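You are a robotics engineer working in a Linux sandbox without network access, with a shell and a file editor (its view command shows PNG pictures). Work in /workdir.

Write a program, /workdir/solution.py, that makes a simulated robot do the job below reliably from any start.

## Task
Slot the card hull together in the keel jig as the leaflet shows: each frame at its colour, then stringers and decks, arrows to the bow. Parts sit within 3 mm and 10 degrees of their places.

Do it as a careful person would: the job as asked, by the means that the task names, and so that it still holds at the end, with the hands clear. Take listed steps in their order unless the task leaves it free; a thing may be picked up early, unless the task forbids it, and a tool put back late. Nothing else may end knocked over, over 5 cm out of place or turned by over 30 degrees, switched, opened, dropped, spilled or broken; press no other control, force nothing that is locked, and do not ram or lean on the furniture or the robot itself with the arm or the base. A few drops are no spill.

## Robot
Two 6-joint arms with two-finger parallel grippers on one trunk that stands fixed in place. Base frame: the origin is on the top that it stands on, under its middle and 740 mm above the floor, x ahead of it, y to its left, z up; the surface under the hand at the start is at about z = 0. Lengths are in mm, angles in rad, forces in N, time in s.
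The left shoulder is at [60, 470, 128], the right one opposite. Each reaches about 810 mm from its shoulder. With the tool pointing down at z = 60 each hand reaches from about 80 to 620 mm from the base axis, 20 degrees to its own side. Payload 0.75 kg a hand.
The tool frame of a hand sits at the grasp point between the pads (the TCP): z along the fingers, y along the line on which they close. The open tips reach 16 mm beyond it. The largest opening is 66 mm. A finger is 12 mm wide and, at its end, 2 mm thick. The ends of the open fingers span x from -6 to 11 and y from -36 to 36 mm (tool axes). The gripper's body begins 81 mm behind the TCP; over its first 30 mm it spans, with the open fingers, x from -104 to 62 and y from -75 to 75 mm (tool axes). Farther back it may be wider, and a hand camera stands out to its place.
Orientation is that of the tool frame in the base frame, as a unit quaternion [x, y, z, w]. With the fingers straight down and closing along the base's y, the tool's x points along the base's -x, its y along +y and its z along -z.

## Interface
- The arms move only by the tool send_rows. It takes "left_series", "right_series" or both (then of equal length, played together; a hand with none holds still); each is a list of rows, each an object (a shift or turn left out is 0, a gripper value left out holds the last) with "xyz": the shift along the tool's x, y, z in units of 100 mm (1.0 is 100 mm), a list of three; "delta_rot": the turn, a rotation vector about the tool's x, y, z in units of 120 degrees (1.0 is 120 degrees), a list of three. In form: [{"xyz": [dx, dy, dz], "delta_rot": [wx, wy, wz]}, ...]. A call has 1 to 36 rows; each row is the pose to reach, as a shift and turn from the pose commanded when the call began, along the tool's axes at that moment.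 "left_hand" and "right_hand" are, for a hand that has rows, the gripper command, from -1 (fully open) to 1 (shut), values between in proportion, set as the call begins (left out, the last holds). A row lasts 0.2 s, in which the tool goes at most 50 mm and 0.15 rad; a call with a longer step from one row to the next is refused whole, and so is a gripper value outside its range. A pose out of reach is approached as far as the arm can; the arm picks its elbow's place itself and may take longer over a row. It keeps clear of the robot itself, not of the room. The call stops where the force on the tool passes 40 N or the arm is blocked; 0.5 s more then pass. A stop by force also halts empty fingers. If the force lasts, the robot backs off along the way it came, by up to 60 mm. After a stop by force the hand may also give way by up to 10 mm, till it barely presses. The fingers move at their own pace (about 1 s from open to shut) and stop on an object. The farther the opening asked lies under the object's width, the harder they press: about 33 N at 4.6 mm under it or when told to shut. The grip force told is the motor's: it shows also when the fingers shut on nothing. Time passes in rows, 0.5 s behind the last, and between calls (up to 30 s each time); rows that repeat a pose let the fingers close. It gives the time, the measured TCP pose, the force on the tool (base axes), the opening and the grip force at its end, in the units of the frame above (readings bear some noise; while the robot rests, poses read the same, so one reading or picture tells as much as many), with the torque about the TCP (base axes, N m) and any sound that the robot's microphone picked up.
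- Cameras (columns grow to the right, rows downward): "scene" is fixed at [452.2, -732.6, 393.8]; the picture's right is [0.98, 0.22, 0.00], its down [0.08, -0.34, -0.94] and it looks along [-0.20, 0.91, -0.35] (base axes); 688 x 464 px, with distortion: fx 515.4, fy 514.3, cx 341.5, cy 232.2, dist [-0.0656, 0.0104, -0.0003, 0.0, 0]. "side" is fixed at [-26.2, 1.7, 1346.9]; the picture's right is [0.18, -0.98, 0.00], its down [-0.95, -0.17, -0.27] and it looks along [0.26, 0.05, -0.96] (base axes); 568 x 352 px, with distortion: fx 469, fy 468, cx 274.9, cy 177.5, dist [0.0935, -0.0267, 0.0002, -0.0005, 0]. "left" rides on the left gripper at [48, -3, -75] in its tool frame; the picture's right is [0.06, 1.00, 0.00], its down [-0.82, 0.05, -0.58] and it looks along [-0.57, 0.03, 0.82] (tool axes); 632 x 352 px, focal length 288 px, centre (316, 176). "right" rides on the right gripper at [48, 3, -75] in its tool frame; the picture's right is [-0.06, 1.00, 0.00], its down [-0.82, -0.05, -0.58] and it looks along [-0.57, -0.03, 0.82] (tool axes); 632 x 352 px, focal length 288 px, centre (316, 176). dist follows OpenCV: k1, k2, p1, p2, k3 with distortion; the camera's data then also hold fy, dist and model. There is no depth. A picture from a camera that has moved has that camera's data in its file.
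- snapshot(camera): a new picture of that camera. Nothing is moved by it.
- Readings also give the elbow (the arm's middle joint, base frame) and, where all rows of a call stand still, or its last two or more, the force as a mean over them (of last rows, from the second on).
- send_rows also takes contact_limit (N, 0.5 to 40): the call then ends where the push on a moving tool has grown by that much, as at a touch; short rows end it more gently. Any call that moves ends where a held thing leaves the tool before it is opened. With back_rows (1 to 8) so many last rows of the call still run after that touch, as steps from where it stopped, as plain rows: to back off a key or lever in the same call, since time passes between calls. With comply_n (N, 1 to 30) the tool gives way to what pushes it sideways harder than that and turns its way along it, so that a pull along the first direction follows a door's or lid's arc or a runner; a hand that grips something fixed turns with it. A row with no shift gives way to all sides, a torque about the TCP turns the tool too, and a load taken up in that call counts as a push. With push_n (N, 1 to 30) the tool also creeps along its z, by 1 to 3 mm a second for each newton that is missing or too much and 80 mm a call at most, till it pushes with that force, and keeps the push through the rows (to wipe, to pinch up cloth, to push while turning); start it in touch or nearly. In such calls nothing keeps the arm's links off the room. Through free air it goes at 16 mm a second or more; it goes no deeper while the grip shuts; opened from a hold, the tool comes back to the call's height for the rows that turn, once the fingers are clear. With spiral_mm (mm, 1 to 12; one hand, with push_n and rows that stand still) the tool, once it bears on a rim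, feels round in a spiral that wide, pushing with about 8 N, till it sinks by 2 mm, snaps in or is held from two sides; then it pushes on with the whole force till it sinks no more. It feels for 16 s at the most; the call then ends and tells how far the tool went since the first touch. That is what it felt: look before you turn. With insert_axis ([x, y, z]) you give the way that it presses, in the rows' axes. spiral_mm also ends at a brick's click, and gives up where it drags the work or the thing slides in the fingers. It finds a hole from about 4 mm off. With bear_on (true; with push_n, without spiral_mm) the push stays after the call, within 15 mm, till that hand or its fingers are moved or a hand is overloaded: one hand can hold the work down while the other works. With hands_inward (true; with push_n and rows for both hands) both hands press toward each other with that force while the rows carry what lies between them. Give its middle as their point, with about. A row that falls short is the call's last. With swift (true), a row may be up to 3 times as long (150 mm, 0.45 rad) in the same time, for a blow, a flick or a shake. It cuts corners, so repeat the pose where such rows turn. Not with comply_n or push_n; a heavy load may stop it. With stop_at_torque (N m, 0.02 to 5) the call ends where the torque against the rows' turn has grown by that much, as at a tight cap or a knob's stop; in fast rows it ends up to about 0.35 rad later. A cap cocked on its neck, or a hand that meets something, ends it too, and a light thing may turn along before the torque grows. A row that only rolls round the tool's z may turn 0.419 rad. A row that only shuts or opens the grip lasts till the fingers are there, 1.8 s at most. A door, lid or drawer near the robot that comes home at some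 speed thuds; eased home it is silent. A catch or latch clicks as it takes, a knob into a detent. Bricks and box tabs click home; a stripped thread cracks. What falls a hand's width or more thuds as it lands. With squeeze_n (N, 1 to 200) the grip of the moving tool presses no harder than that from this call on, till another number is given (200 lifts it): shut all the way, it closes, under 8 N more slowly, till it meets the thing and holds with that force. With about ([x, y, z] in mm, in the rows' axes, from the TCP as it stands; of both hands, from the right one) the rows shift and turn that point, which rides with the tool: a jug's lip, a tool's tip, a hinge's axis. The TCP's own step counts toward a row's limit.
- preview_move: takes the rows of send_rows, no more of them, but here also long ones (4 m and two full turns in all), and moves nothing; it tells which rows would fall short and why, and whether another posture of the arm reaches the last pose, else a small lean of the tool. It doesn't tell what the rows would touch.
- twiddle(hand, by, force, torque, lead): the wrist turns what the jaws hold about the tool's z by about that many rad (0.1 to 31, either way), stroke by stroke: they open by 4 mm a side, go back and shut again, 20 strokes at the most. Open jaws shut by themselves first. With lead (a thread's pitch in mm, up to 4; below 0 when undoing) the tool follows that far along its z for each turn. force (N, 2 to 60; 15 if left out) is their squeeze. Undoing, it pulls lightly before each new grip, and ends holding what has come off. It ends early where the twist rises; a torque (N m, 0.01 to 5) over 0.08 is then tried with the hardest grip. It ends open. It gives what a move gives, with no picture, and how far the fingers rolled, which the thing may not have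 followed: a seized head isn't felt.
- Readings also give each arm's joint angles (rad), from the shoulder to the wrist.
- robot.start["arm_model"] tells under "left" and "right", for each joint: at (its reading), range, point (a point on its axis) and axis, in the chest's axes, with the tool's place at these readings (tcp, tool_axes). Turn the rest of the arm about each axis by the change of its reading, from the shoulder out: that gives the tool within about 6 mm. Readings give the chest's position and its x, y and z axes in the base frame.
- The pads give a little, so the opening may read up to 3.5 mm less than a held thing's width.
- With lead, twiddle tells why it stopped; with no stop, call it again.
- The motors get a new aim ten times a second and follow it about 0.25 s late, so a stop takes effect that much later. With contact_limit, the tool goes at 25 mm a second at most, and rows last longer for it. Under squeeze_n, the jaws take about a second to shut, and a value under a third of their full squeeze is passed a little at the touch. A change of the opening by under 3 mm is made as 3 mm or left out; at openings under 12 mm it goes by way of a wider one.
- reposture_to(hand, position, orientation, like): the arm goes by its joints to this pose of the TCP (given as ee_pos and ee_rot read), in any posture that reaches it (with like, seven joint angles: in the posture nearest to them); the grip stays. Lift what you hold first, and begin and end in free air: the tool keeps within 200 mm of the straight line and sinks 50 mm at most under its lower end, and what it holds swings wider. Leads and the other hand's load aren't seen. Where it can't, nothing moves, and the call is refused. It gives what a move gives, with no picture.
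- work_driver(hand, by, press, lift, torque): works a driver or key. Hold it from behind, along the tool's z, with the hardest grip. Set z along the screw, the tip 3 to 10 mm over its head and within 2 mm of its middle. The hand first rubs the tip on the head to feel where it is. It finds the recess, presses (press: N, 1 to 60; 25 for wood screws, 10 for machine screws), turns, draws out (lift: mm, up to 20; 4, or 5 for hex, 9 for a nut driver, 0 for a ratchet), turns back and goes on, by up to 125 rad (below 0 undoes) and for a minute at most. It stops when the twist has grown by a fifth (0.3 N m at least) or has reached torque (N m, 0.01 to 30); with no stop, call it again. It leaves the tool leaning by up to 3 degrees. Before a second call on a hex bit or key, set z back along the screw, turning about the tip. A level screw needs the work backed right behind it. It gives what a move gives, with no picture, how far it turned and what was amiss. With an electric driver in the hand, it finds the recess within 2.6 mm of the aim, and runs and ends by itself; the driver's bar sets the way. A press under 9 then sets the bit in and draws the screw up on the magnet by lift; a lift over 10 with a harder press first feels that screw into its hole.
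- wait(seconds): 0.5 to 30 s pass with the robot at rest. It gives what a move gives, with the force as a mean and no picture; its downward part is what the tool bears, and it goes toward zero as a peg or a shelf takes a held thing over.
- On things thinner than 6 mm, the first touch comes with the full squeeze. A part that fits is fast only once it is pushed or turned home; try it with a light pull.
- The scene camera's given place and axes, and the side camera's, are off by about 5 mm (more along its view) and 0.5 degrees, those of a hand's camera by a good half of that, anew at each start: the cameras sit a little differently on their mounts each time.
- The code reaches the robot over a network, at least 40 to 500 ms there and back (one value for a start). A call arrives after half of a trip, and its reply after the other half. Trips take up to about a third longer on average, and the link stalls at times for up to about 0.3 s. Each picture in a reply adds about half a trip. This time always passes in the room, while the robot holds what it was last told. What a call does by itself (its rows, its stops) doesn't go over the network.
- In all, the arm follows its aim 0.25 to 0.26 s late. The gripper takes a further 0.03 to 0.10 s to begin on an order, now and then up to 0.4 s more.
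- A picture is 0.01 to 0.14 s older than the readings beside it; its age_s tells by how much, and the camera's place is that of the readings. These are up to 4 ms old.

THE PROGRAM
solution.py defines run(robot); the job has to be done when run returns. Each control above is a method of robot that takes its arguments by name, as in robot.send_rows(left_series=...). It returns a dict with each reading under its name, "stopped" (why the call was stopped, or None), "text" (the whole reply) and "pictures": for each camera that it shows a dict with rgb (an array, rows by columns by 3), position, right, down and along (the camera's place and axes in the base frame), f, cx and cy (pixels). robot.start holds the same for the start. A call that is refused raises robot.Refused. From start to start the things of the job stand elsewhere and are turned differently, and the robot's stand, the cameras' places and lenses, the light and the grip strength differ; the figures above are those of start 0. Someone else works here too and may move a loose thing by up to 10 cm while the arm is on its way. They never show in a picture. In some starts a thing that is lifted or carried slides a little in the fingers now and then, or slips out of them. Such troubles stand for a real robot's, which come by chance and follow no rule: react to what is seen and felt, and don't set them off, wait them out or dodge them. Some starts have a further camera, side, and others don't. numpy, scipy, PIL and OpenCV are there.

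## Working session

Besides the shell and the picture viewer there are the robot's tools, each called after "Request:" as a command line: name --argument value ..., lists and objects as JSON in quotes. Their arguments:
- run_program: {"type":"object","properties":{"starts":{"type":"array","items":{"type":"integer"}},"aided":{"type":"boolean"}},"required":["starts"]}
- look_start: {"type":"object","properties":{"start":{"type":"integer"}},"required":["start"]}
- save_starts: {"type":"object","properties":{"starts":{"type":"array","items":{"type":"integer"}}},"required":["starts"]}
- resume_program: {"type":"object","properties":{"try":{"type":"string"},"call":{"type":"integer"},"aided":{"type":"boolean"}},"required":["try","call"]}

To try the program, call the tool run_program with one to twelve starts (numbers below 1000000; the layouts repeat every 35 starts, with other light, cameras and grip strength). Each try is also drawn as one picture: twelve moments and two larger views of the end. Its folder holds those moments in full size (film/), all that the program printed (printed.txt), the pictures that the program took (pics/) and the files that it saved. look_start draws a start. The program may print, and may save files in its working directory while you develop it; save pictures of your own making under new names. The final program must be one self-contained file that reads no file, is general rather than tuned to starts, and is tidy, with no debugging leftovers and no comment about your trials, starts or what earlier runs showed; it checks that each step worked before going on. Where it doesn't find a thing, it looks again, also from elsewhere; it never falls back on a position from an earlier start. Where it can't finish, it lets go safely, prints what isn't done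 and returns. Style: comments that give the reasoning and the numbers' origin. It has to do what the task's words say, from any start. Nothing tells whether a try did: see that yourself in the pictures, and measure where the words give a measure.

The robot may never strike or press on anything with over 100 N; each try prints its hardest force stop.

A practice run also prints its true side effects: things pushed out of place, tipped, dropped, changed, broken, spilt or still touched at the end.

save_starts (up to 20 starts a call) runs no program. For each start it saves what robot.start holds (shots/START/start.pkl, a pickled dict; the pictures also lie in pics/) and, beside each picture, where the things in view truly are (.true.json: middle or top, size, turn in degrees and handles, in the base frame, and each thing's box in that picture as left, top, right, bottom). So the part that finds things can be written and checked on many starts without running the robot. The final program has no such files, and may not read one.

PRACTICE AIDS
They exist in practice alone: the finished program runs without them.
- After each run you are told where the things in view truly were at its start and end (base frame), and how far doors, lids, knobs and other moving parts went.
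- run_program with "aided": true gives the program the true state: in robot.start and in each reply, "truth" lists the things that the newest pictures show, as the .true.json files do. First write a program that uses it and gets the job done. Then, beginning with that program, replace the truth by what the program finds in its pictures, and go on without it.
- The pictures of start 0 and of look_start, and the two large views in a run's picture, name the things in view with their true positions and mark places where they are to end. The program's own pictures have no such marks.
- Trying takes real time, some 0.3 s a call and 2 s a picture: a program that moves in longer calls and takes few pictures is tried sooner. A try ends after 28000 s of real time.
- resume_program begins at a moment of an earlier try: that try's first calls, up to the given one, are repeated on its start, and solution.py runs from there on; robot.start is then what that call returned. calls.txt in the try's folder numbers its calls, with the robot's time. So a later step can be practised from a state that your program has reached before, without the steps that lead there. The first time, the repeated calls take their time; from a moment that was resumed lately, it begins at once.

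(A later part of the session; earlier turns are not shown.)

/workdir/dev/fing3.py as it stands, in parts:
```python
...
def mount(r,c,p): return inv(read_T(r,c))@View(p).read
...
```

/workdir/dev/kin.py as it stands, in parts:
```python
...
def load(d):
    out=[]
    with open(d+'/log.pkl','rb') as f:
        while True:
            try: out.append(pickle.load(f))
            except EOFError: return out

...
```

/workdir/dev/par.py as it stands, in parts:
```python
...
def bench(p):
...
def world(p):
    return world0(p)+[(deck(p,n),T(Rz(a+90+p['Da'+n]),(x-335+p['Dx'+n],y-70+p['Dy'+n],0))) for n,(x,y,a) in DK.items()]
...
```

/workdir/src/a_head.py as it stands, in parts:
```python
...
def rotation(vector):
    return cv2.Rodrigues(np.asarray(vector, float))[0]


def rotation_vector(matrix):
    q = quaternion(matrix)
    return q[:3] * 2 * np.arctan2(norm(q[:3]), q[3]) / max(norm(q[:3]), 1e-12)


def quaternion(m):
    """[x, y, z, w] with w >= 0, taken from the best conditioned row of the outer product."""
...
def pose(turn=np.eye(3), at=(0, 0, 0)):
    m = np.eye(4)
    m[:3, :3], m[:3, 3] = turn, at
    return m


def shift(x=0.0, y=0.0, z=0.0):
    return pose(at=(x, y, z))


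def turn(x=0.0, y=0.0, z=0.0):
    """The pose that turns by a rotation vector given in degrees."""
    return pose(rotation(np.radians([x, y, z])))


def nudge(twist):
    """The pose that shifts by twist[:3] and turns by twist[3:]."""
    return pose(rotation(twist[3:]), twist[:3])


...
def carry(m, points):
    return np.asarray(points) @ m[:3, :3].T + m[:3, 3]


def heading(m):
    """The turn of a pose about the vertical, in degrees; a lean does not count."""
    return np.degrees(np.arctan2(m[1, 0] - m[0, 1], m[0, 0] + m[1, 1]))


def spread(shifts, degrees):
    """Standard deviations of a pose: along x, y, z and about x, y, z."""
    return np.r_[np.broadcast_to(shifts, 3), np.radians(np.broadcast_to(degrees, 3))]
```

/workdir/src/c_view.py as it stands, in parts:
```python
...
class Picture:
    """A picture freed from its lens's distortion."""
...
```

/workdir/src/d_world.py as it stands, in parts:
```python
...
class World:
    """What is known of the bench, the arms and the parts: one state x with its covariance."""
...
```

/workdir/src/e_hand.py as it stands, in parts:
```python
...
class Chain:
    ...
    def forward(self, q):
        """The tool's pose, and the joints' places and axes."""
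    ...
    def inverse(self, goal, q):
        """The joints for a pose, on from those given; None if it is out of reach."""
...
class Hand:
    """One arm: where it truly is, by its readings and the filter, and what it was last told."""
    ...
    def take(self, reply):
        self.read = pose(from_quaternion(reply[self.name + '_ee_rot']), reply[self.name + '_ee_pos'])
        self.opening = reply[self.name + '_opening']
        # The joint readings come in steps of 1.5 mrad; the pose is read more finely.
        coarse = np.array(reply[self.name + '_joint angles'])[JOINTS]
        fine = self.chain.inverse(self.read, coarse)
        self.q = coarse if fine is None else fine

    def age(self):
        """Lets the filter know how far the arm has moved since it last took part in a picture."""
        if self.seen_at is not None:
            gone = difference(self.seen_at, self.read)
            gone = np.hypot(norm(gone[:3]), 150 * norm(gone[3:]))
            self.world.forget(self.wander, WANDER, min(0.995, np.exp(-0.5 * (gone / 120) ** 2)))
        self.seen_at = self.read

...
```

```bash
cd /workdir; cat src/e_hand.py; cat dev/t3.py; cat dev/dbg.py; cat dev/kin.py; cat solution.py
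```

```text
# ---------------------------------------------------------------- the arms

JOINTS = [0, 1, 3, 4, 5, 6]  # the third of the seven readings is no joint
WANDER = spread(1.5, 0.4)    # what the joints' zero errors leave unexplained of a hand's pose


class Chain:
    """An arm's joints, from the robot's own description of them."""

    def __init__(self, model, chest):
        self.zero, self.limits = np.array(model['at'])[JOINTS], np.array(model['range'])[JOINTS]
        self.points, axes = carry(chest, np.array(model['point'])[JOINTS]), np.array(model['axis'])[JOINTS] @ chest[:3, :3].T
        self.axes = axes / norm(axes, axis=1, keepdims=True)
        self.tool = chest @ pose(from_quaternion(quaternion(np.array(model['tool_axes']).T)), model['tcp'])

    def forward(self, q):
        """The tool's pose, and the joints' places and axes."""
        m, places, axes = np.eye(4), [], []
        for point, axis, angle in zip(self.points, self.axes, q - self.zero):
            places.append(m[:3, :3] @ point + m[:3, 3])
            axes.append(m[:3, :3] @ axis)
            r = rotation(axis * angle)
            m = m @ pose(r, point - r @ point)
        return m @ self.tool, np.array(places), np.array(axes)

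    def inverse(self, goal, q):
        """The joints for a pose, on from those given; None if it is out of reach."""
        for _ in range(25):
            now, places, axes = self.forward(q)
            miss = difference(now, goal)
            if norm(miss[:3]) < 0.02 and norm(miss[3:]) < 1e-4:
                return q
            step = solve(np.vstack([np.cross(axes, now[:3, 3] - places).T, axes.T]) + 1e-9 * np.eye(6), miss)
            q = q + step * min(1, 0.5 / np.abs(step).max())
            if q[2] < self.limits[2, 0]:
                break
        return None

    def room(self, q):
        """How far the nearest joint is from its stop, the wrist from being straight, or the elbow nearly so."""
        return min(np.min(q - self.limits[:, 0]), np.min(self.limits[:, 1] - q), q[4] - 0.15, (q[2] - 0.15) / 2)


def mount_from_fingers(picture, mount, opening):
    """The camera's pose in the tool frame, from the outline of the open fingers against the bench."""
    lines = [np.linspace(a, b, 4 + int(norm(np.subtract(a, b)) / 2.5)) + (0, opening / 2, 0) for a, b in FINGER_EDGES]
    lines += [line[::-1] * (1, -1, 1) for line in lines]

    def outline(camera):
        pixels = [picture.pixels(carry(inv(camera), line)) for line in lines]
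        runs = [(u[-1] - u[0]) / norm(u[-1] - u[0]) for u in pixels]
        normals = [np.tile((-run[1], run[0]), (len(u), 1)) for run, u in zip(runs, pixels)]
        return carry(inv(camera), np.vstack(lines)), np.vstack(pixels), np.vstack(normals)

    # First a grid of shifts, four times as wide as the mounts scatter: it gets brighter across the outline.
    light = cv2.GaussianBlur(np.log(picture.smooth.max(2) + 15), (0, 0), 1.5)
    slope = np.dstack([cv2.Sobel(light, -1, 1, 0), cv2.Sobel(light, -1, 0, 1)]) / 8
    points, _, normals = outline(mount)
    shifts = np.array(list(itertools.product(np.linspace(-8, 8, 23), np.linspace(-8, 8, 23), np.linspace(-14, 14, 21))))
    marks = np.tanh(np.sum(sample(slope, picture.pixels(points - shifts[:, None])) * normals, 2) / 0.08).mean(1)
    error = np.r_[shifts[marks.argmax()], 0, 0, 0]
    known = np.diag(spread((2, 2, 4), 0.2) ** -2)
    for width in (3, 2, 1.5, 1, 0.8, 0.8):
        points, pixels, normals = outline(mount @ nudge(error))
        miss, firm = match(*picture.steps(pixels, normals, np.tile((2.0, 0, 0), (len(pixels), 1)), 5), width)
        rows = -picture.slopes(points, normals)
        error += solve(rows.T * firm @ rows + known, rows.T @ (firm * miss) - known @ error)
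    return mount @ nudge(error), firm.mean()


class Hand:
    """One arm: where it truly is, by its readings and the filter, and what it was last told."""

    def __init__(self, world, name, start):
        self.world, self.name, self.side = world, name, 1 if name == 'left' else -1
        chest = pose(from_quaternion(quaternion(np.array(start['chest axes']).T)), start['chest position'])
        self.chain = Chain(start['arm_model'][name], chest)
        self.zeros = world.reserve(np.full(6, 0.04))  # they turn the tool by the task's 2 to 6 degrees
        self.wander = world.reserve(WANDER)
        self.fingers, self.gripper = [finger_shape(side) for side in (-1, 1)], gripper_shape()
        self.sent = self.held = self.seen_at = self.cache = None
        self.lag = np.zeros(6)  # what the joints trail by, beyond what play() expects
        self.take(start)
        self.mount = inv(self.read) @ Picture(start['pictures'][name]).read

    def take(self, reply):
        self.read = pose(from_quaternion(reply[self.name + '_ee_rot']), reply[self.name + '_ee_pos'])
        self.opening = reply[self.name + '_opening']
        # The joint readings come in steps of 1.5 mrad; the pose is read more finely.
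        coarse = np.array(reply[self.name + '_joint angles'])[JOINTS]
        fine = self.chain.inverse(self.read, coarse)
        self.q = coarse if fine is None else fine

    def age(self):
        """Lets the filter know how far the arm has moved since it last took part in a picture."""
        if self.seen_at is not None:
            gone = difference(self.seen_at, self.read)
            gone = np.hypot(norm(gone[:3]), 150 * norm(gone[3:]))
            self.world.forget(self.wander, WANDER, min(0.995, np.exp(-0.5 * (gone / 120) ** 2)))
        self.seen_at = self.read

    def locate(self):
        """The tool's pose on the bench, and its slopes."""
        x = self.world.x
        key = np.r_[self.q, x[self.world.index], x[self.zeros], x[self.wander], len(x)].tobytes()
        if self.cache is None or self.cache[0] != key:
            base, slopes = self.world.base()
            tool, places, axes = self.chain.forward(self.q + x[self.zeros])
            tool = base @ tool @ nudge(x[self.wander])
            slopes[:, self.zeros] = adjoint(base) @ np.vstack([np.cross(places, axes).T, axes.T])
            slopes[:, self.wander] = adjoint(tool)
            self.cache = key, tool, slopes
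        return self.cache[1], self.cache[2].copy()

    @property
    def tool(self):
        return self.locate()[0]

    def camera(self):
        tool, slopes = self.locate()
        return tool @ self.mount, slopes

    def screens(self, whole):
        fingers = [(shape, self.tool @ shift(y=side * self.opening / 2)) for shape, side in zip(self.fingers, (-1, 1))]
        return fingers + [(self.gripper, self.tool)] * whole
from dbg import *; import pickle,json,time,sys
np.set_printoptions(suppress=True,linewidth=220,precision=1)
ims=[]
for s in range(35):
    st=pickle.load(open(f'../shots/{s}/start.pkl','rb')); tr=json.load(open(f'../shots/{s}/pics/000_side.true.json'))

    things=tr['things'] if isinstance(tr,dict) else tr
    o=[t for n in('side','scene','left') for t in json.load(open(f'../shots/{s}/pics/000_{n}.true.json'))['things'] if t['name']=='black frame'][0]['centre']
    t0=time.time(); w=World(); w.hands=[Hand(w,n,st) for n in('left','right')]; out=[]
    for h in w.hands:
        m,q=mount_from_fingers(Picture(st['pictures'][h.name]),h.mount,h.opening); out.append(round(q,2)); h.mount=m
    blank=Shape().prism(mirrored([(25,0),(46,50)]),1,-2,2,'none').done()
    for sl in RACK_SLOTS:
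        b=Body(w,'f',Shape().screen([(x,y,z) for x,z in mirrored([(25,0),(46,50)]) for y in(-2,2)]).done()); b.put(sl,spread(.1,.1)); w.parts.append(b)
    b=Body(w,'keel',keel_shape()); b.put(KEEL_REST,spread(1,.5)); w.parts.append(b)
    p=Picture(st['pictures']['scene']); c=FixedCamera(w,p); t1=time.time(); ok=w.see(p,c,far=True); B=inv(w.base()[0])
    print(s,out,ok,round(w.bench.support,2),B[:2,3]-o[:2],round(heading(B),1),end=' | ')
    if s<6: ims.append(overlay(p,w.found,w,c,1))
    t2=time.time()
    for h in w.hands:
        p=Picture(st['pictures'][h.name]); ok=w.see(p,h,far=True); print(ok,round(w.bench.support,2),w.bench.points,round(b.support,2),np.degrees(difference(w.base()[0]@h.read,h.tool)[3:]),end=' | ')
        if s<6: ims.append(overlay(p,w.found,w,h,1))
    print(np.round([t1-t0,t2-t1,time.time()-t2],1))
sheet(ims,3,'../v/a.png')
from hull import *
def overlay(picture,found,world=None,viewer=None,sc=2):
    im=cv2.resize(np.ascontiguousarray(picture.rgb[:,:,::-1]),None,fx=sc,fy=sc,interpolation=cv2.INTER_CUBIC)
    cam=viewer.camera()
    for f in found:
        place,_=world.relative(f['body'],cam); u=picture.pixels(carry(place,f['points']))
        gone=np.sum((u-f['pixels'])*f['normals'],1); r,w=match(f['offsets']-gone[:,None],f['weights'],0.8)
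        for p,n,k in zip(u,f['normals'],w):
            c=(0,255,0) if k>0.5 else (255,0,255)
            t=np.array([n[1],-n[0]])*1.2; a=((p+t+0.5)*sc-0.5)*16; b=((p-t+0.5)*sc-0.5)*16
            cv2.line(im,tuple(a.astype(int)),tuple(b.astype(int)),c,1,cv2.LINE_AA,4)
    return im
def sheet(ims,cols,out):
    h=max(i.shape[0] for i in ims); w=max(i.shape[1] for i in ims)
    ims=[cv2.copyMakeBorder(i,0,h-i.shape[0],0,w-i.shape[1],0) for i in ims]
    while len(ims)%cols: ims.append(np.zeros_like(ims[0]))
    cv2.imwrite(out,np.vstack([np.hstack(ims[i:i+cols]) for i in range(0,len(ims),cols)]))
import numpy as np, pickle
from scipy.spatial.transform import Rotation as Rot
DOWN = np.array([[-1.,0,0],[0,1,0],[0,0,-1]])
def Rz(d): return Rot.from_euler('z', d, degrees=True).as_matrix()
def Ry(d): return Rot.from_euler('y', d, degrees=True).as_matrix()
def Rx(d): return Rot.from_euler('x', d, degrees=True).as_matrix()
def rv(w): return Rot.from_rotvec(w).as_matrix()
def lg(R): return Rot.from_matrix(R).as_rotvec()
def T(R=np.eye(3), p=(0,0,0)):
    M=np.eye(4); M[:3,:3]=R; M[:3,3]=p; return M
inv=np.linalg.inv
J6=[0,1,3,4,5,6]
class Kin:
    def __init__(s, start, name):
        m=start['arm_model'][name]
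        s.q0=np.array(m['at'])[J6]; s.rng=np.array(m['range'])[J6]
        c=np.array([0,0,128.])
        s.pt=np.array(m['point'])[J6]+c; s.ax=np.array(m['axis'])[J6]; s.ax/=np.linalg.norm(s.ax,axis=1)[:,None]
        s.T0=T(Rot.from_matrix(np.array(m['tool_axes']).T).as_matrix(), np.array(m['tcp'])+c)
    def fk(s,q,jac=False):
        M=np.eye(4); A=[];P=[]
        for i in range(6):
            A.append(M[:3,:3]@s.ax[i]); P.append(M[:3,:3]@s.pt[i]+M[:3,3])
            R=rv(s.ax[i]*(q[i]-s.q0[i])); M=M@T(R,s.pt[i]-R@s.pt[i])
        M=M@s.T0
        if not jac: return M
        A=np.array(A);P=np.array(P)
        return M, np.vstack([np.cross(A,M[:3,3]-P).T, A.T])
    def ik(s,G,q):
        q=np.array(q,float)
        for _ in range(60):
            M,J=s.fk(q,True); e=np.r_[G[:3,3]-M[:3,3], lg(G[:3,:3]@M[:3,:3].T)]
            if np.abs(e[:3]).max()<1e-3 and np.abs(e[3:]).max()<1e-5:
                return q if np.all(q>s.rng[:,0]) and np.all(q<s.rng[:,1]) else None
            d=np.linalg.solve(J,e); q+=d*min(1,0.3/np.abs(d).max())
        return None
def read_T(r,name): return T(Rot.from_quat(r[name+'_ee_rot']).as_matrix(), r[name+'_ee_pos'])
def read_q(r,name): return np.array(r[name+'_joint angles'])[J6]

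class Log:
    """Robot wrapper that records every call."""
    def __init__(s, robot):
        s._r=robot; s.start=robot.start; s.Refused=robot.Refused; s.f=open('log.pkl','wb'); s.put('start',{},robot.start)
    def put(s,n,k,r): pickle.dump((n,k,r),s.f); s.f.flush()
    def note(s,n,v): s.put('note',n,v)
    def __getattr__(s,n):
        def f(**k):
            try: r=getattr(s._r,n)(**k)
            except s._r.Refused as e:
                s.put(n,k,{'refused':str(e)}); raise
            s.put(n,k,r); return r
        return f
def load(d):
    out=[]
    with open(d+'/log.pkl','rb') as f:
        while True:
            try: out.append(pickle.load(f))
            except EOFError: return out

class Arm:
    def __init__(s, robot, name):
        s.robot, s.name = robot, name
        s.k=Kin(robot.start,name); s.C=read_T(robot.start,name); s.q=read_q(robot.start,name)
    def go(s, p, R, grip=None, step=40, hold=1, quiet=False, **kw):
        G=T(R,p); q=s.k.ik(G,s.q)
        if q is None: print('unreachable',p); return None
        D=inv(s.C)@G; d=D[:3,3]; w=lg(D[:3,:3])
        n = int(max(1, np.ceil(np.linalg.norm(d)/step), np.ceil(np.linalg.norm(w)/0.14)))
        rows = [{'xyz': list(d*min(i, n)/n/100), 'delta_rot': list(w*min(i, n)/n/np.radians(120))} for i in range(1, n+1+hold)]
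        a = {s.name+'_series': rows}
        if grip is not None: a[s.name+'_hand'] = grip
        r = s.robot.send_rows(**a, **kw)
        s.C=G; s.q=q; M=read_T(r,s.name)
        s.robot.note('cmd',(s.name,G,q))
        if not quiet: print(s.name[0], np.round(p,1), 'err', (M[:3,3]-p).round(1), 'dq', (1000*(read_q(r,s.name)-q)).round(0), 'F', r[s.name+'_force'], r['stopped'], r['time'])
        return r
import sys; sys.path.insert(0,'/workdir/dev')
from kin import *
import time
np.set_printoptions(suppress=True, linewidth=200, precision=1)
def run(robot):
    robot=Log(robot); t0=time.time()
    H=('left','right'); K={h:Kin(robot.start,h) for h in H}; C={h:T(DOWN,robot.start[h+'_ee_pos']) for h in H}; Q={h:read_q(robot.start,h) for h in H}
    for h in H:
        r=robot.reposture_to(hand=h,position=list(C[h][:3,3]),orientation=[0,1,0,0]); print(r['text'])
    def play(qs,tag):
        a={}
        for h in H:
            D=[inv(C[h])@K[h].fk(q) for q in qs[h]]
            a[h+'_series']=[{'xyz':list(d[:3,3]/100),'delta_rot':list(lg(d[:3,:3])/np.radians(120))} for d in D]
            C[h]=K[h].fk(qs[h][-1]); Q[h]=qs[h][-1]
        r=robot.send_rows(**a)
        robot.note('e',(tag,{h:(Q[h],K[h].ik(read_T(r,h),Q[h]),read_q(r,h),r[h+'_force']) for h in H},r['time']))
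        if r['stopped'] or 'reach' in r['text']: print(r['text'])
        return r
    for h in H: Q[h]=K[h].ik(C[h],Q[h])
    for p,R in [([250,250,150],DOWN),([250,150,150],DOWN),([380,200,150],Ry(-25)@DOWN),([450,250,150],Ry(-25)@DOWN),([330,330,150],Rz(-90)@DOWN),([220,300,130],Rz(-90)@Ry(-30)@DOWN),([180,250,130],DOWN),([230,140,130],Ry(-30)@DOWN),([430,150,150],Rz(-90)@Ry(-20)@DOWN)]:
        S=np.diag([1,-1,1]); G={'left':T(R,p),'right':T(S@R@S,S@p)}
        g={h:K[h].ik(G[h],Q[h]) for h in H}
        if any(v is None for v in g.values()): print('no',p); continue
        play({h:[Q[h]+(g[h]-Q[h])*(1-np.cos(np.pi*i/24))/2 for i in range(1,25)] for h in H},'go')
        s=np.array([1,-1,1,1,-1,1]); A=np.array([10,35,20,20,15,15])/1000
        for k,n in ((1,3),(-1,3),(1,1),(-1,1),(1,6),(1.2,1),(1.3,1),(-1,6),(-1.2,1),(-1.3,1)):
            play({h:[Q[h]+(g[h]+k*s*A-Q[h])*i/n for i in range(1,n+1)] for h in H},(k,n))
        r=play({h:[Q[h]]*10 for h in H},'hold')
    print(r['text'], time.time()-t0)
    for h in H:
        r=robot.reposture_to(hand=h,position=list(C[h][:3,3]),orientation=list(Rot.from_matrix(C[h][:3,:3]).as_quat())); print(r['text'], C[h][:3,3])
    for k,n in ((1,6),(-1,6)):
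        play({h:[Q[h]+(g[h]+k*s*A-Q[h])*i/n for i in range(1,n+1)] for h in H},(k,n))
```

View /workdir/start0/pics/000_scene.png

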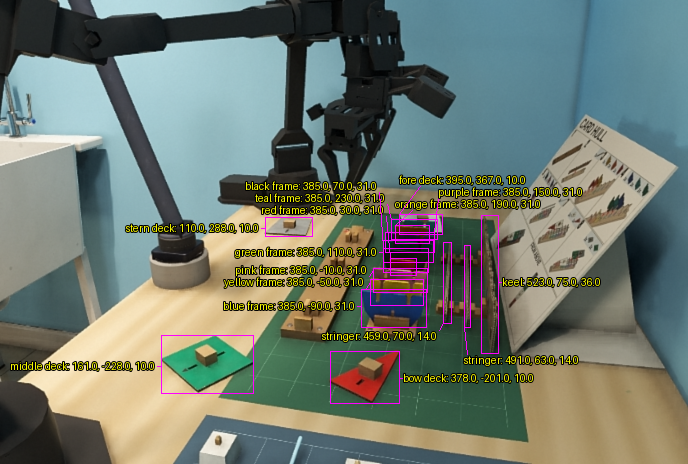

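View /workdir/start0/pics/000_side.png

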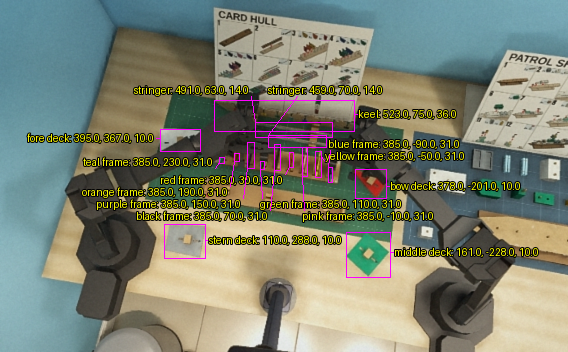

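View /workdir/start0/pics/000_left.png

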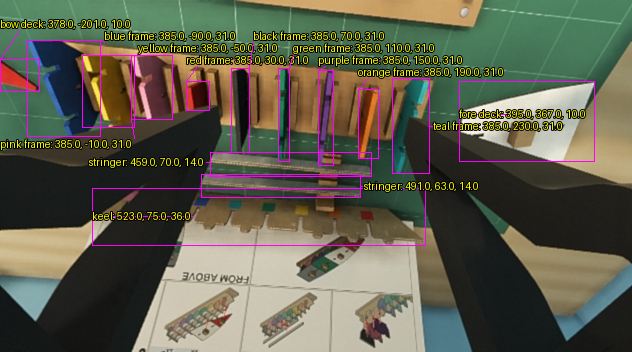

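```bash
cd /workdir; ls; ls tries 2>/dev/null; python3 - <<'E'
import json,pickle
for s in (0,13):
    for n in ('scene','side'):
        try: t=json.load(open(f'shots/{s}/pics/000_{n}.true.json'))
        except Exception as e: print(e); continue
        print(s,n,[k for k in t])
        for x in t['things']: print('  ',{k:v for k,v in x.items() if k!='box'})
    break
print([ 'side' in pickle.load(open(f'shots/{s}/start.pkl','rb'))['pictures'] for s in range(35)])
E
```

```text
build.sh
dev
g
mont.py
pics
runs
shots
solution.py
src
start0
v
0 scene ['time_s', 'things']
   {'name': 'keel', 'centre': [523.0, 75.0, 36.0], 'size': [420.0, 4.0, 60.0], 'yaw': -90.0, 'tilt': 0, 'foot_top_z': [6.0, 66.0]}
   {'name': 'red frame', 'centre': [385.0, 30.0, 31.0], 'size': [4.0, 42.0, 50.0], 'yaw': -90.0, 'tilt': 0, 'foot_top_z': [6.0, 56.0]}
   {'name': 'orange frame', 'centre': [385.0, 190.0, 31.0], 'size': [4.0, 64.0, 50.0], 'yaw': -90.0, 'tilt': 0, 'foot_top_z': [6.0, 56.0]}
   {'name': 'yellow frame', 'centre': [385.0, -50.0, 31.0], 'size': [4.0, 78.0, 50.0], 'yaw': -90.0, 'tilt': 0, 'foot_top_z': [6.0, 56.0]}
   {'name': 'green frame', 'centre': [385.0, 110.0, 31.0], 'size': [4.0, 88.0, 50.0], 'yaw': -90.0, 'tilt': 0, 'foot_top_z': [6.0, 56.0]}
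   {'name': 'teal frame', 'centre': [385.0, 230.0, 31.0], 'size': [4.0, 92.0, 50.0], 'yaw': -90.0, 'tilt': 0, 'foot_top_z': [6.0, 56.0]}
   {'name': 'blue frame', 'centre': [385.0, -90.0, 31.0], 'size': [4.0, 92.0, 50.0], 'yaw': -90.0, 'tilt': 0, 'foot_top_z': [6.0, 56.0]}
   {'name': 'purple frame', 'centre': [385.0, 150.0, 31.0], 'size': [4.0, 90.0, 50.0], 'yaw': -90.0, 'tilt': 0, 'foot_top_z': [6.0, 56.0]}
   {'name': 'pink frame', 'centre': [385.0, -10.0, 31.0], 'size': [4.0, 84.0, 50.0], 'yaw': -90.0, 'tilt': 0, 'foot_top_z': [6.0, 56.0]}
   {'name': 'black frame', 'centre': [385.0, 70.0, 31.0], 'size': [4.0, 76.0, 50.0], 'yaw': -90.0, 'tilt': 0, 'foot_top_z': [6.0, 56.0]}
   {'name': 'stringer', 'centre': [459.0, 70.0, 14.0], 'size': [285.0, 4.0, 16.0], 'yaw': -90.0, 'tilt': 0, 'foot_top_z': [6.0, 22.0]}
   {'name': 'stringer', 'centre': [491.0, 63.0, 14.0], 'size': [285.0, 4.0, 16.0], 'yaw': -90.0, 'tilt': 0, 'foot_top_z': [6.0, 22.0]}
   {'name': 'bow deck', 'centre': [378.0, -201.0, 10.0], 'size': [104.0, 63.0, 19.0], 'yaw': -116.0, 'tilt': 0, 'foot_top_z': [0.0, 19.0]}
   {'name': 'fore deck', 'centre': [395.0, 367.0, 10.0], 'size': [124.0, 92.0, 19.0], 'yaw': 103.0, 'tilt': 0, 'foot_top_z': [0.0, 19.0]}
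   {'name': 'middle deck', 'centre': [161.0, -228.0, 10.0], 'size': [82.0, 92.0, 19.0], 'yaw': 58.0, 'tilt': 0, 'foot_top_z': [0.0, 19.0]}
   {'name': 'stern deck', 'centre': [110.0, 288.0, 10.0], 'size': [102.0, 90.0, 19.0], 'yaw': 93.0, 'tilt': 0, 'foot_top_z': [0.0, 19.0]}
0 side ['time_s', 'things']
   {'name': 'keel', 'centre': [523.0, 75.0, 36.0], 'size': [420.0, 4.0, 60.0], 'yaw': -90.0, 'tilt': 0, 'foot_top_z': [6.0, 66.0]}
   {'name': 'red frame', 'centre': [385.0, 30.0, 31.0], 'size': [4.0, 42.0, 50.0], 'yaw': -90.0, 'tilt': 0, 'foot_top_z': [6.0, 56.0]}
   {'name': 'orange frame', 'centre': [385.0, 190.0, 31.0], 'size': [4.0, 64.0, 50.0], 'yaw': -90.0, 'tilt': 0, 'foot_top_z': [6.0, 56.0]}
   {'name': 'yellow frame', 'centre': [385.0, -50.0, 31.0], 'size': [4.0, 78.0, 50.0], 'yaw': -90.0, 'tilt': 0, 'foot_top_z': [6.0, 56.0]}
   {'name': 'green frame', 'centre': [385.0, 110.0, 31.0], 'size': [4.0, 88.0, 50.0], 'yaw': -90.0, 'tilt': 0, 'foot_top_z': [6.0, 56.0]}
   {'name': 'teal frame', 'centre': [385.0, 230.0, 31.0], 'size': [4.0, 92.0, 50.0], 'yaw': -90.0, 'tilt': 0, 'foot_top_z': [6.0, 56.0]}
   {'name': 'blue frame', 'centre': [385.0, -90.0, 31.0], 'size': [4.0, 92.0, 50.0], 'yaw': -90.0, 'tilt': 0, 'foot_top_z': [6.0, 56.0]}
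   {'name': 'purple frame', 'centre': [385.0, 150.0, 31.0], 'size': [4.0, 90.0, 50.0], 'yaw': -90.0, 'tilt': 0, 'foot_top_z': [6.0, 56.0]}
   {'name': 'pink frame', 'centre': [385.0, -10.0, 31.0], 'size': [4.0, 84.0, 50.0], 'yaw': -90.0, 'tilt': 0, 'foot_top_z': [6.0, 56.0]}
   {'name': 'black frame', 'centre': [385.0, 70.0, 31.0], 'size': [4.0, 76.0, 50.0], 'yaw': -90.0, 'tilt': 0, 'foot_top_z': [6.0, 56.0]}
   {'name': 'stringer', 'centre': [459.0, 70.0, 14.0], 'size': [285.0, 4.0, 16.0], 'yaw': -90.0, 'tilt': 0, 'foot_top_z': [6.0, 22.0]}
   {'name': 'stringer', 'centre': [491.0, 63.0, 14.0], 'size': [285.0, 4.0, 16.0], 'yaw': -90.0, 'tilt': 0, 'foot_top_z': [6.0, 22.0]}
   {'name': 'bow deck', 'centre': [378.0, -201.0, 10.0], 'size': [104.0, 63.0, 19.0], 'yaw': -116.0, 'tilt': 0, 'foot_top_z': [0.0, 19.0]}
   {'name': 'fore deck', 'centre': [395.0, 367.0, 10.0], 'size': [124.0, 92.0, 19.0], 'yaw': 103.0, 'tilt': 0, 'foot_top_z': [0.0, 19.0]}
   {'name': 'middle deck', 'centre': [161.0, -228.0, 10.0], 'size': [82.0, 92.0, 19.0], 'yaw': 58.0, 'tilt': 0, 'foot_top_z': [0.0, 19.0]}
   {'name': 'stern deck', 'centre': [110.0, 288.0, 10.0], 'size': [102.0, 90.0, 19.0], 'yaw': 93.0, 'tilt': 0, 'foot_top_z': [0.0, 19.0]}
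[True, True, True, True, True, True, True, True, True, True, True, True, True, True, True, True, True, True, True, True, True, True, True, True, True, True, True, True, True, True, True, True, True, True, True]
```

```bash
cd /workdir; ls runs runs/* | head -40; python3 - <<'E'
import pickle,numpy as np
np.set_printoptions(suppress=True,precision=2,linewidth=200)
P=[]
for s in range(35):
    st=pickle.load(open(f'shots/{s}/start.pkl','rb')); p=st['pictures']['scene']
    P.append(np.r_[p['position'],p['along'],p['f'],st['left_ee_pos'],st['right_ee_pos']])
P=np.array(P); print(P.min(0)); print(P.max(0))
for n in('left','right'):
    m=st['arm_model'][n]; print(n); 
    for k,v in m.items(): print(k,v)
E
```

```text
runs:
003_start0
004_start13
005_start0
005_start13
005_start5

runs/003_start0:
calls.txt
film
film.png
pics
printed.txt
solution.py

runs/004_start13:
calls.txt
film
film.png
log.pkl
pics
printed.txt
solution.py

runs/005_start0:
calls.txt
film
film.png
log.pkl
pics
printed.txt
solution.py

runs/005_start13:
calls.txt
film
film.png
log.pkl
pics
printed.txt
[ -606.4  -1164.4    314.      -0.34     0.59    -0.51   499.3    279.2     67.3    219.6    278.6   -227.5    219.6 ]
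[ 578.   -496.7   634.4     0.66    0.97   -0.22  581.8   369.9   216.6   288.8   370.7   -59.3   303.4 ]
left
at [0.89326, 0.26459, 0.0, 1.05697, -0.0007, 1.83155, 0.89239]
range [[-3.05433, 3.05433], [-1.81514, 1.22173], [0.0, 0.0], [0.03491, 3.10669], [-3.05433, 3.05433], [-1.8326, 2.19911], [-3.05433, 3.05433]]
point [[60.0, 470.0, -48.0], [60.0, 470.0, 0.0], [60.0, 470.0, 0.0], [145.2, 364.1, 274.0], [266.7, 213.1, 323.3], [327.5, 137.6, 348.0], [326.8, 138.6, 243.3]]
axis [[0.0, 0.0, -1.0], [0.7791, 0.6269, 0.0], [0.0, 0.0, 0.0], [0.7791, 0.6269, 0.0], [-0.6075, 0.7551, -0.2466], [0.779, 0.627, 0.0007], [0.0067, -0.0095, 0.9999]]
slides [False, False, False, False, False, False, False]
tcp [326.2, 139.5, 148.3]
tool_axes [[-1.0, -0.0001, 0.0059], [0.0, 1.0, 0.0095], [-0.0059, 0.0095, -0.9999]]
right
at [0.88698, 0.2227, 0.0, 1.14598, 0.00332, 1.7846, 0.88418]
range [[-3.05433, 3.05433], [-1.81514, 1.22173], [0.0, 0.0], [0.03491, 3.10669], [-3.05433, 3.05433], [-1.8326, 2.19911], [-3.05433, 3.05433]]
point [[60.0, -470.0, -48.0], [60.0, -470.0, 0.0], [60.0, -470.0, 0.0], [138.6, -373.6, 279.5], [262.3, -221.7, 319.6], [324.2, -145.8, 339.7], [323.2, -146.5, 235.0]]
axis [[0.0, 0.0, 1.0], [-0.7752, 0.6318, 0.0], [0.0, 0.0, 0.0], [-0.7752, 0.6318, 0.0], [0.6189, 0.7594, 0.2007], [-0.7756, 0.6313, 0.0032], [-0.0099, -0.007, -0.9999]]
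slides [False, False, False, False, False, False, False]
tcp [322.3, -147.2, 140.0]
tool_axes [[-1.0, -0.0026, 0.0091], [-0.0026, 1.0, -0.007], [-0.0091, -0.007, -0.9999]]
```

```bash
cd /workdir; python3 - <<'E'
import re
p='src/e_hand.py'; s=open(p).read()
s=s.replace('''    def room(self, q):''','''    def reach(self, goal):
        """The joints for a pose, with the elbow up and the wrist unwound; None if it is out of reach."""
        q, wrist = self.zero.copy(), carry(goal, (0, 0, -WRIST)) - self.points[0]
        now = self.tool[:3, 3] - self.points[0]
        q[0] += np.arctan2(np.cross(now, wrist) @ self.axes[0], now[:2] @ wrist[:2])
        tool, _, axes = self.forward(q)
        q[5] += np.radians(heading(goal @ inv(tool))) * np.sign(axes[5, 2])
        q = self.inverse(goal, q)
        return None if q is None else (q + np.pi) % (2 * np.pi) - np.pi

    def play(self, q):
        """The middle and the half-width of the band in which friction holds each joint off its command.

        Measured by moving the joints to and fro. The shoulder's band grows with the lever it carries.
        """
        tool, places, axes = self.forward(q)
        lever = -np.cross(axes[1], tool[:3, 3] - places[1])[2]
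        return (np.array([0, 0.053 * (lever - 70), 7.3, 0, 0, 0]) / 1000,
                np.array([2.3, 6 + 0.028 * lever, 8.5, 3.1, 4.4, 2.8]) / 1000)

    def room(self, q):''')
s=s.replace('''WANDER = spread(1.5, 0.4) ''','''WRIST = 200.0                # from the wrist's axes to the TCP
WANDER = spread(1.5, 0.4) ''')
s=s.replace('''    def screens(self, whole):''','''    def joints(self, tool, near=None):
        """What the joints must read for the tool to be truly there on the bench; None if they can't."""
        x = self.world.x
        goal = inv(self.world.base()[0]) @ tool @ inv(nudge(x[self.wander]))
        q = self.chain.reach(goal) if near is None else self.chain.inverse(goal, near + x[self.zeros])
        return None if q is None else q - x[self.zeros]

    def commands(self, path):
        """The poses to command so that the joints, trailing as they do, pass through those of the path.

        A joint that is to move is led by the edge of its band. One that is to stay gets the middle.
        """
        poses, way = [], np.zeros(6)
        for before, q in zip([self.q] + path, path):
            way = np.clip(way + (q - before) / 0.001, -1, 1)
            middle, half = self.chain.play(q)
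            poses.append(self.chain.forward(q - middle - self.lag + way * half)[0])
        return poses, np.abs(way) == 1

    def screens(self, whole):''')
open(p,'w').write(s)
E
cat > src/f_room.py <<'E'


# ---------------------------------------------------------------- room to move

# Balls (x, y, z, radius) that hold the fingers, the body with its camera and bracket, and the wrist.
BALLS = np.array([(0, 0, -25, 45), (0, 42, -100, 42), (0, -42, -100, 42), (-70, 0, -105, 45), (45, 0, -90, 35),
                  (0, 0, -150, 45), (0, 0, -WRIST, 45)], float)
CORNERS = np.array(list(itertools.product((-104, 62), (-75, 0, 75), (-81,))), float)  # of the body, as in the task
HULL_TOP = 74.0            # the keel's tabs in the jig: nothing on the bench is higher
CARRY = HULL_TOP + 14      # the height of a carried part's lowest point; the arms keep it to about 5


def between(a, b, step=22.0, rounds=0):
    """Poses from a (left out) straight to b; rounds adds whole turns about the vertical."""
    yaw = heading(b @ inv(a)) + 360 * rounds
    lean = rotation_vector((turn(z=-yaw) @ b @ inv(a))[:3, :3])
    count = int(np.ceil(max(norm(b[:3, 3] - a[:3, 3]) / step, np.hypot(np.radians(yaw), norm(lean)) / 0.1, 1)))
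    return [pose(turn(z=yaw * t)[:3, :3] @ rotation(lean * t) @ a[:3, :3], a[:3, 3] + (b - a)[:3, 3] * t)
            for t in np.arange(1, count + 1) / count]


def raised(m, by):
    return shift(z=by) @ m


def balls(hand, tool, q):
    """The whole arm as balls on the bench."""
    _, shoulder, elbow = carry(hand.world.base()[0], hand.chain.forward(q)[1][:3])
    links = np.vstack([np.linspace(shoulder, elbow, 5), np.linspace(elbow, carry(tool, (0, 0, -WRIST)), 6)[1:-1]])
    return np.vstack([np.c_[carry(tool, BALLS[:, :3]), BALLS[:, 3]], np.c_[links, np.full(len(links), 45)]])


def apart(a, b):
    return np.min(norm(a[:, None, :3] - b[:, :3], axis=2) - a[:, None, 3] - b[:, 3])


def clearance(hand, tool, q, others=()):
    """The least gap from an arm to the bench's things, the leaflet, the mast, its own foot and other balls."""
    own, base = balls(hand, tool, q), hand.world.base()[0]
    corners = carry(tool, CORNERS)
    over_works = (np.abs(corners[:, :2] - (0, 5)) < (165, 235)).all(1)
    # The leaflet stands from x = 160 and leans back by 30 degrees; it is 400 wide.
    leaflet = np.maximum((own[:, :3] - (160, 0, 0)) @ (-0.866, 0, 0.5), np.abs(own[:, 1]) - 200) - own[:, 3]
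    gaps = [np.min(corners[:, 2] - np.where(over_works, HULL_TOP, 20)) + 10, leaflet.min() + 10]
    for axis, radius in ((base[:2, 3], 25), (carry(base, hand.chain.points[0])[:2], 60)):
        gaps.append(np.min(norm(own[:len(BALLS), :2] - axis, axis=1) - BALLS[:, 3]) - radius)
    return min(gaps + [apart(own, other) for other in others])


def ease(hand, tools, others=()):
    """How well an arm can take all these poses: 1 is ample, below 0 it can't."""
    worst = 1.0
    for tool in tools:
        q = hand.joints(tool)
        if q is None:
            return -1.0
        # 0.3 rad to the stops and 15 to 55 mm of air are all that is of use.
        worst = min(worst, hand.chain.room(q) / 0.3 - 0.2, (clearance(hand, tool, q, others) - 15) / 40)
        if worst < 0:
            break
    return worst


def trace(hand, tools, q):
    """The joints along some poses, on from q; None if the arm can't follow them."""
    path = []
    for tool in tools:
        q = hand.joints(tool, q)
        if q is None or hand.chain.room(q) < 0:
            return None
        path.append(q)
    return path


def route(hand, goal, others):
    """A joint path at height to the goal: straight if that is clear, else by a point on the arm's own side."""
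    start, end = hand.tool, hand.joints(goal)
    if end is None:
        return None
    need = min(15, clearance(hand, start, hand.q, others) - 3, clearance(hand, goal, end, others) - 3)
    height = max(start[2, 3], goal[2, 3])
    stops = [carry(hand.world.base()[0], (x, y * hand.side, height + z))
             for z in (0, 60) for x, y in ((260, 180), (320, 260), (240, 80), (300, 380))]
    for stop, rounds in itertools.product([None] + stops, (0, 1, -1)):
        tools = between(start, goal, rounds=rounds)
        if stop is not None:
            half = pose(tools[len(tools) // 2][:3, :3], stop)
            tools = between(start, half) + between(half, goal)
        path = trace(hand, tools, hand.q)
        if path and all(clearance(hand, tool, q, others) >= need for tool, q in zip(tools, path)):
            return path
    return None


def grip(point, facing, lean):
    """The tool with its tips at a point, its camera looking along facing and its fingers leaning that way."""
    axes = (turn(z=facing) @ turn(y=-lean))[:3, :3] @ DOWN
    return pose(axes, point - axes @ TIP)


def gaze(hand, point, facing, distance, height):
    """The tool with its camera at that distance and height from a point, which shows over the fingers."""
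    lean = np.degrees(np.arctan2(distance, height)) - 28  # the camera looks 35 degrees off the fingers
    axes = grip(np.zeros(3), facing, lean)[:3, :3]
    return pose(axes, point + carry(turn(z=facing), (-distance, 0, height)) - axes @ hand.mount[:3, 3])
E
cat > src/g_rig.py <<'E'


# ---------------------------------------------------------------- the robot

class Trouble(Exception):
    """A step didn't work."""


class Rig:
    """The robot's calls, with the world kept up to date."""

    def __init__(self, robot):
        self.robot, self.world = robot, World()
        self.hands = self.world.hands = [Hand(self.world, name, robot.start) for name in ('left', 'right')]

    def other(self, hand):
        return self.hands[hand is self.hands[0]]

    def rest_of(self, hand):
        """The other arm, as something to keep clear of."""
        other = self.other(hand)
        return [balls(other, other.tool, other.q)]

    def call(self, control, **arguments):
        try:
            reply = getattr(self.robot, control)(**arguments)
        except self.robot.Refused as refusal:
            raise Trouble(f'the robot refused a call: {refusal}') from refusal
        for hand in self.hands:
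            hand.take(reply)
        return reply

    def anchor(self, hand):
        """Rows count from the commanded pose, which isn't read. This sets it without moving the hand."""
        aim = hand.commands([hand.q])[0][0]
        try:
            self.call('reposture_to', hand=hand.name, position=aim[:3, 3].tolist(),
                      orientation=quaternion(aim[:3, :3]).tolist())
        except Trouble:
            aim = hand.read
        hand.sent = aim

    def follow(self, hand, path, opening=None, free=True):
        """Takes the joints along a path. free tells that the hand touches nothing on the way."""
        if hand.sent is None:
            self.anchor(hand)
        aims, led = hand.commands(path)
        aims = [m for a, b in zip([hand.sent] + aims, aims) for m in between(a, b, 45)]
        jaws = {} if opening is None else {hand.name + '_hand': float(np.clip(1 - opening / 33, -1, 1))}
        for first in range(0, len(aims), 36):
            steps = [inv(hand.sent) @ aim for aim in aims[first:first + 36]]
            rows = [dict(xyz=(m[:3, 3] / 100).tolist(), delta_rot=(np.degrees(rotation_vector(m[:3, :3])) / 120).tolist())
                    for m in steps]
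            reply = self.call('send_rows', **{hand.name + '_series': rows}, **jaws)
            if reply['stopped'] or 'out of reach' in reply['text']:
                hand.sent = None
                raise Trouble(f'the {hand.name} arm stopped: {reply["stopped"] or "out of reach"}')
            hand.sent = hand.sent @ steps[-1]
        if free:  # each call has a scatter of its own, so only a fifth of a miss is put down to the joints
            hand.lag += 0.2 * led * np.clip(hand.q - path[-1], -0.01, 0.01)

    def go(self, hand, *goals, step=22.0, **how):
        """Moves straight from goal to goal."""
        tools = [m for a, b in zip((hand.tool,) + goals, goals) for m in between(a, b, step)]
        path = trace(hand, tools, hand.q)
        if path is None:
            raise Trouble(f'the {hand.name} arm does not reach')
        self.follow(hand, path + path[-1:], **how)

    def travel(self, hand, goal, **how):
        path = route(hand, goal, self.rest_of(hand))
        if path is None:
            raise Trouble(f'the {hand.name} arm finds no way')
        self.follow(hand, path + path[-1:], **how)

    def jaws(self, hand, opening):
        """Opens or shuts the fingers, which take up to 1.4 s, while the arm stays."""
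        self.follow(hand, [hand.q] * 5, opening, free=False)

    def snapshot(self, name):
        for hand in self.hands:
            hand.age()
        return Picture(self.robot.snapshot(camera=name)['pictures'][name])

    def look(self, hand, doubtful=()):
        """Takes a picture with a hand's camera into the filter."""
        picture = self.snapshot(hand.name)
        if not self.world.see(picture, hand, doubtful):
            raise Trouble(f'the {hand.name} camera does not make out the bench')
        return picture

    def stand_by(self, hand, point, facings, others=()):
        """Takes an empty hand to where it sees a point from near one of the facings, clear of the others."""
        views = [(gaze(hand, point, facing + off, distance, height), distance / 300 + abs(off) / 90 + height / 600)
                 for facing in facings for off in (0, 20, -20, 40, -40)
                 for distance in (190, 230, 280, 340, 420) for height in (120, 170)]
        others = self.rest_of(hand) + list(others)
        for tool, _ in sorted(views, key=lambda view: view[1]):
            if tool[2, 3] > CARRY + 25 and ease(hand, [tool], others) > 0.5:
                if path := route(hand, tool, self.rest_of(hand)):
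                    return self.follow(hand, path, 66)
        raise Trouble(f'the {hand.name} arm finds no place to watch from')
E
sed -n 1,200p runs/005_start0/calls.txt | head -20; sed -n 1,10p runs/005_start0/printed.txt
```

```text
1 0.9 s reposture_to
2 1.8 s reposture_to
3 7.3 s send_rows
4 8.6 s send_rows
5 9.8 s send_rows
6 10.7 s send_rows
7 11.6 s send_rows
8 13.5 s send_rows
9 14.4 s send_rows
10 15.3 s send_rows
11 17.2 s send_rows
12 18.1 s send_rows
13 19.0 s send_rows
14 21.7 s send_rows
15 27.2 s send_rows
16 28.5 s send_rows
17 29.7 s send_rows
18 30.6 s send_rows
19 31.5 s send_rows
20 33.5 s send_rows
time: 0.9
left_ee_pos: [325.2, 140.9, 217.6]
left_ee_rot: [0.001, 1.0, 0.005, -0.003]
left_force: [3.3, -2.7, 6.1]
left_wrist_torque: [0.3, 0.37, -0.04]
left_opening: 65.9
left_grip_force: 0.0
left_joint angles: [0.894, 0.225, 0.0, 1.311, -0.002, 1.618, 0.892]
left_elbow: [138.0, 372.1, 407.0]
right_ee_pos: [333.5, -119.5, 221.1]
```

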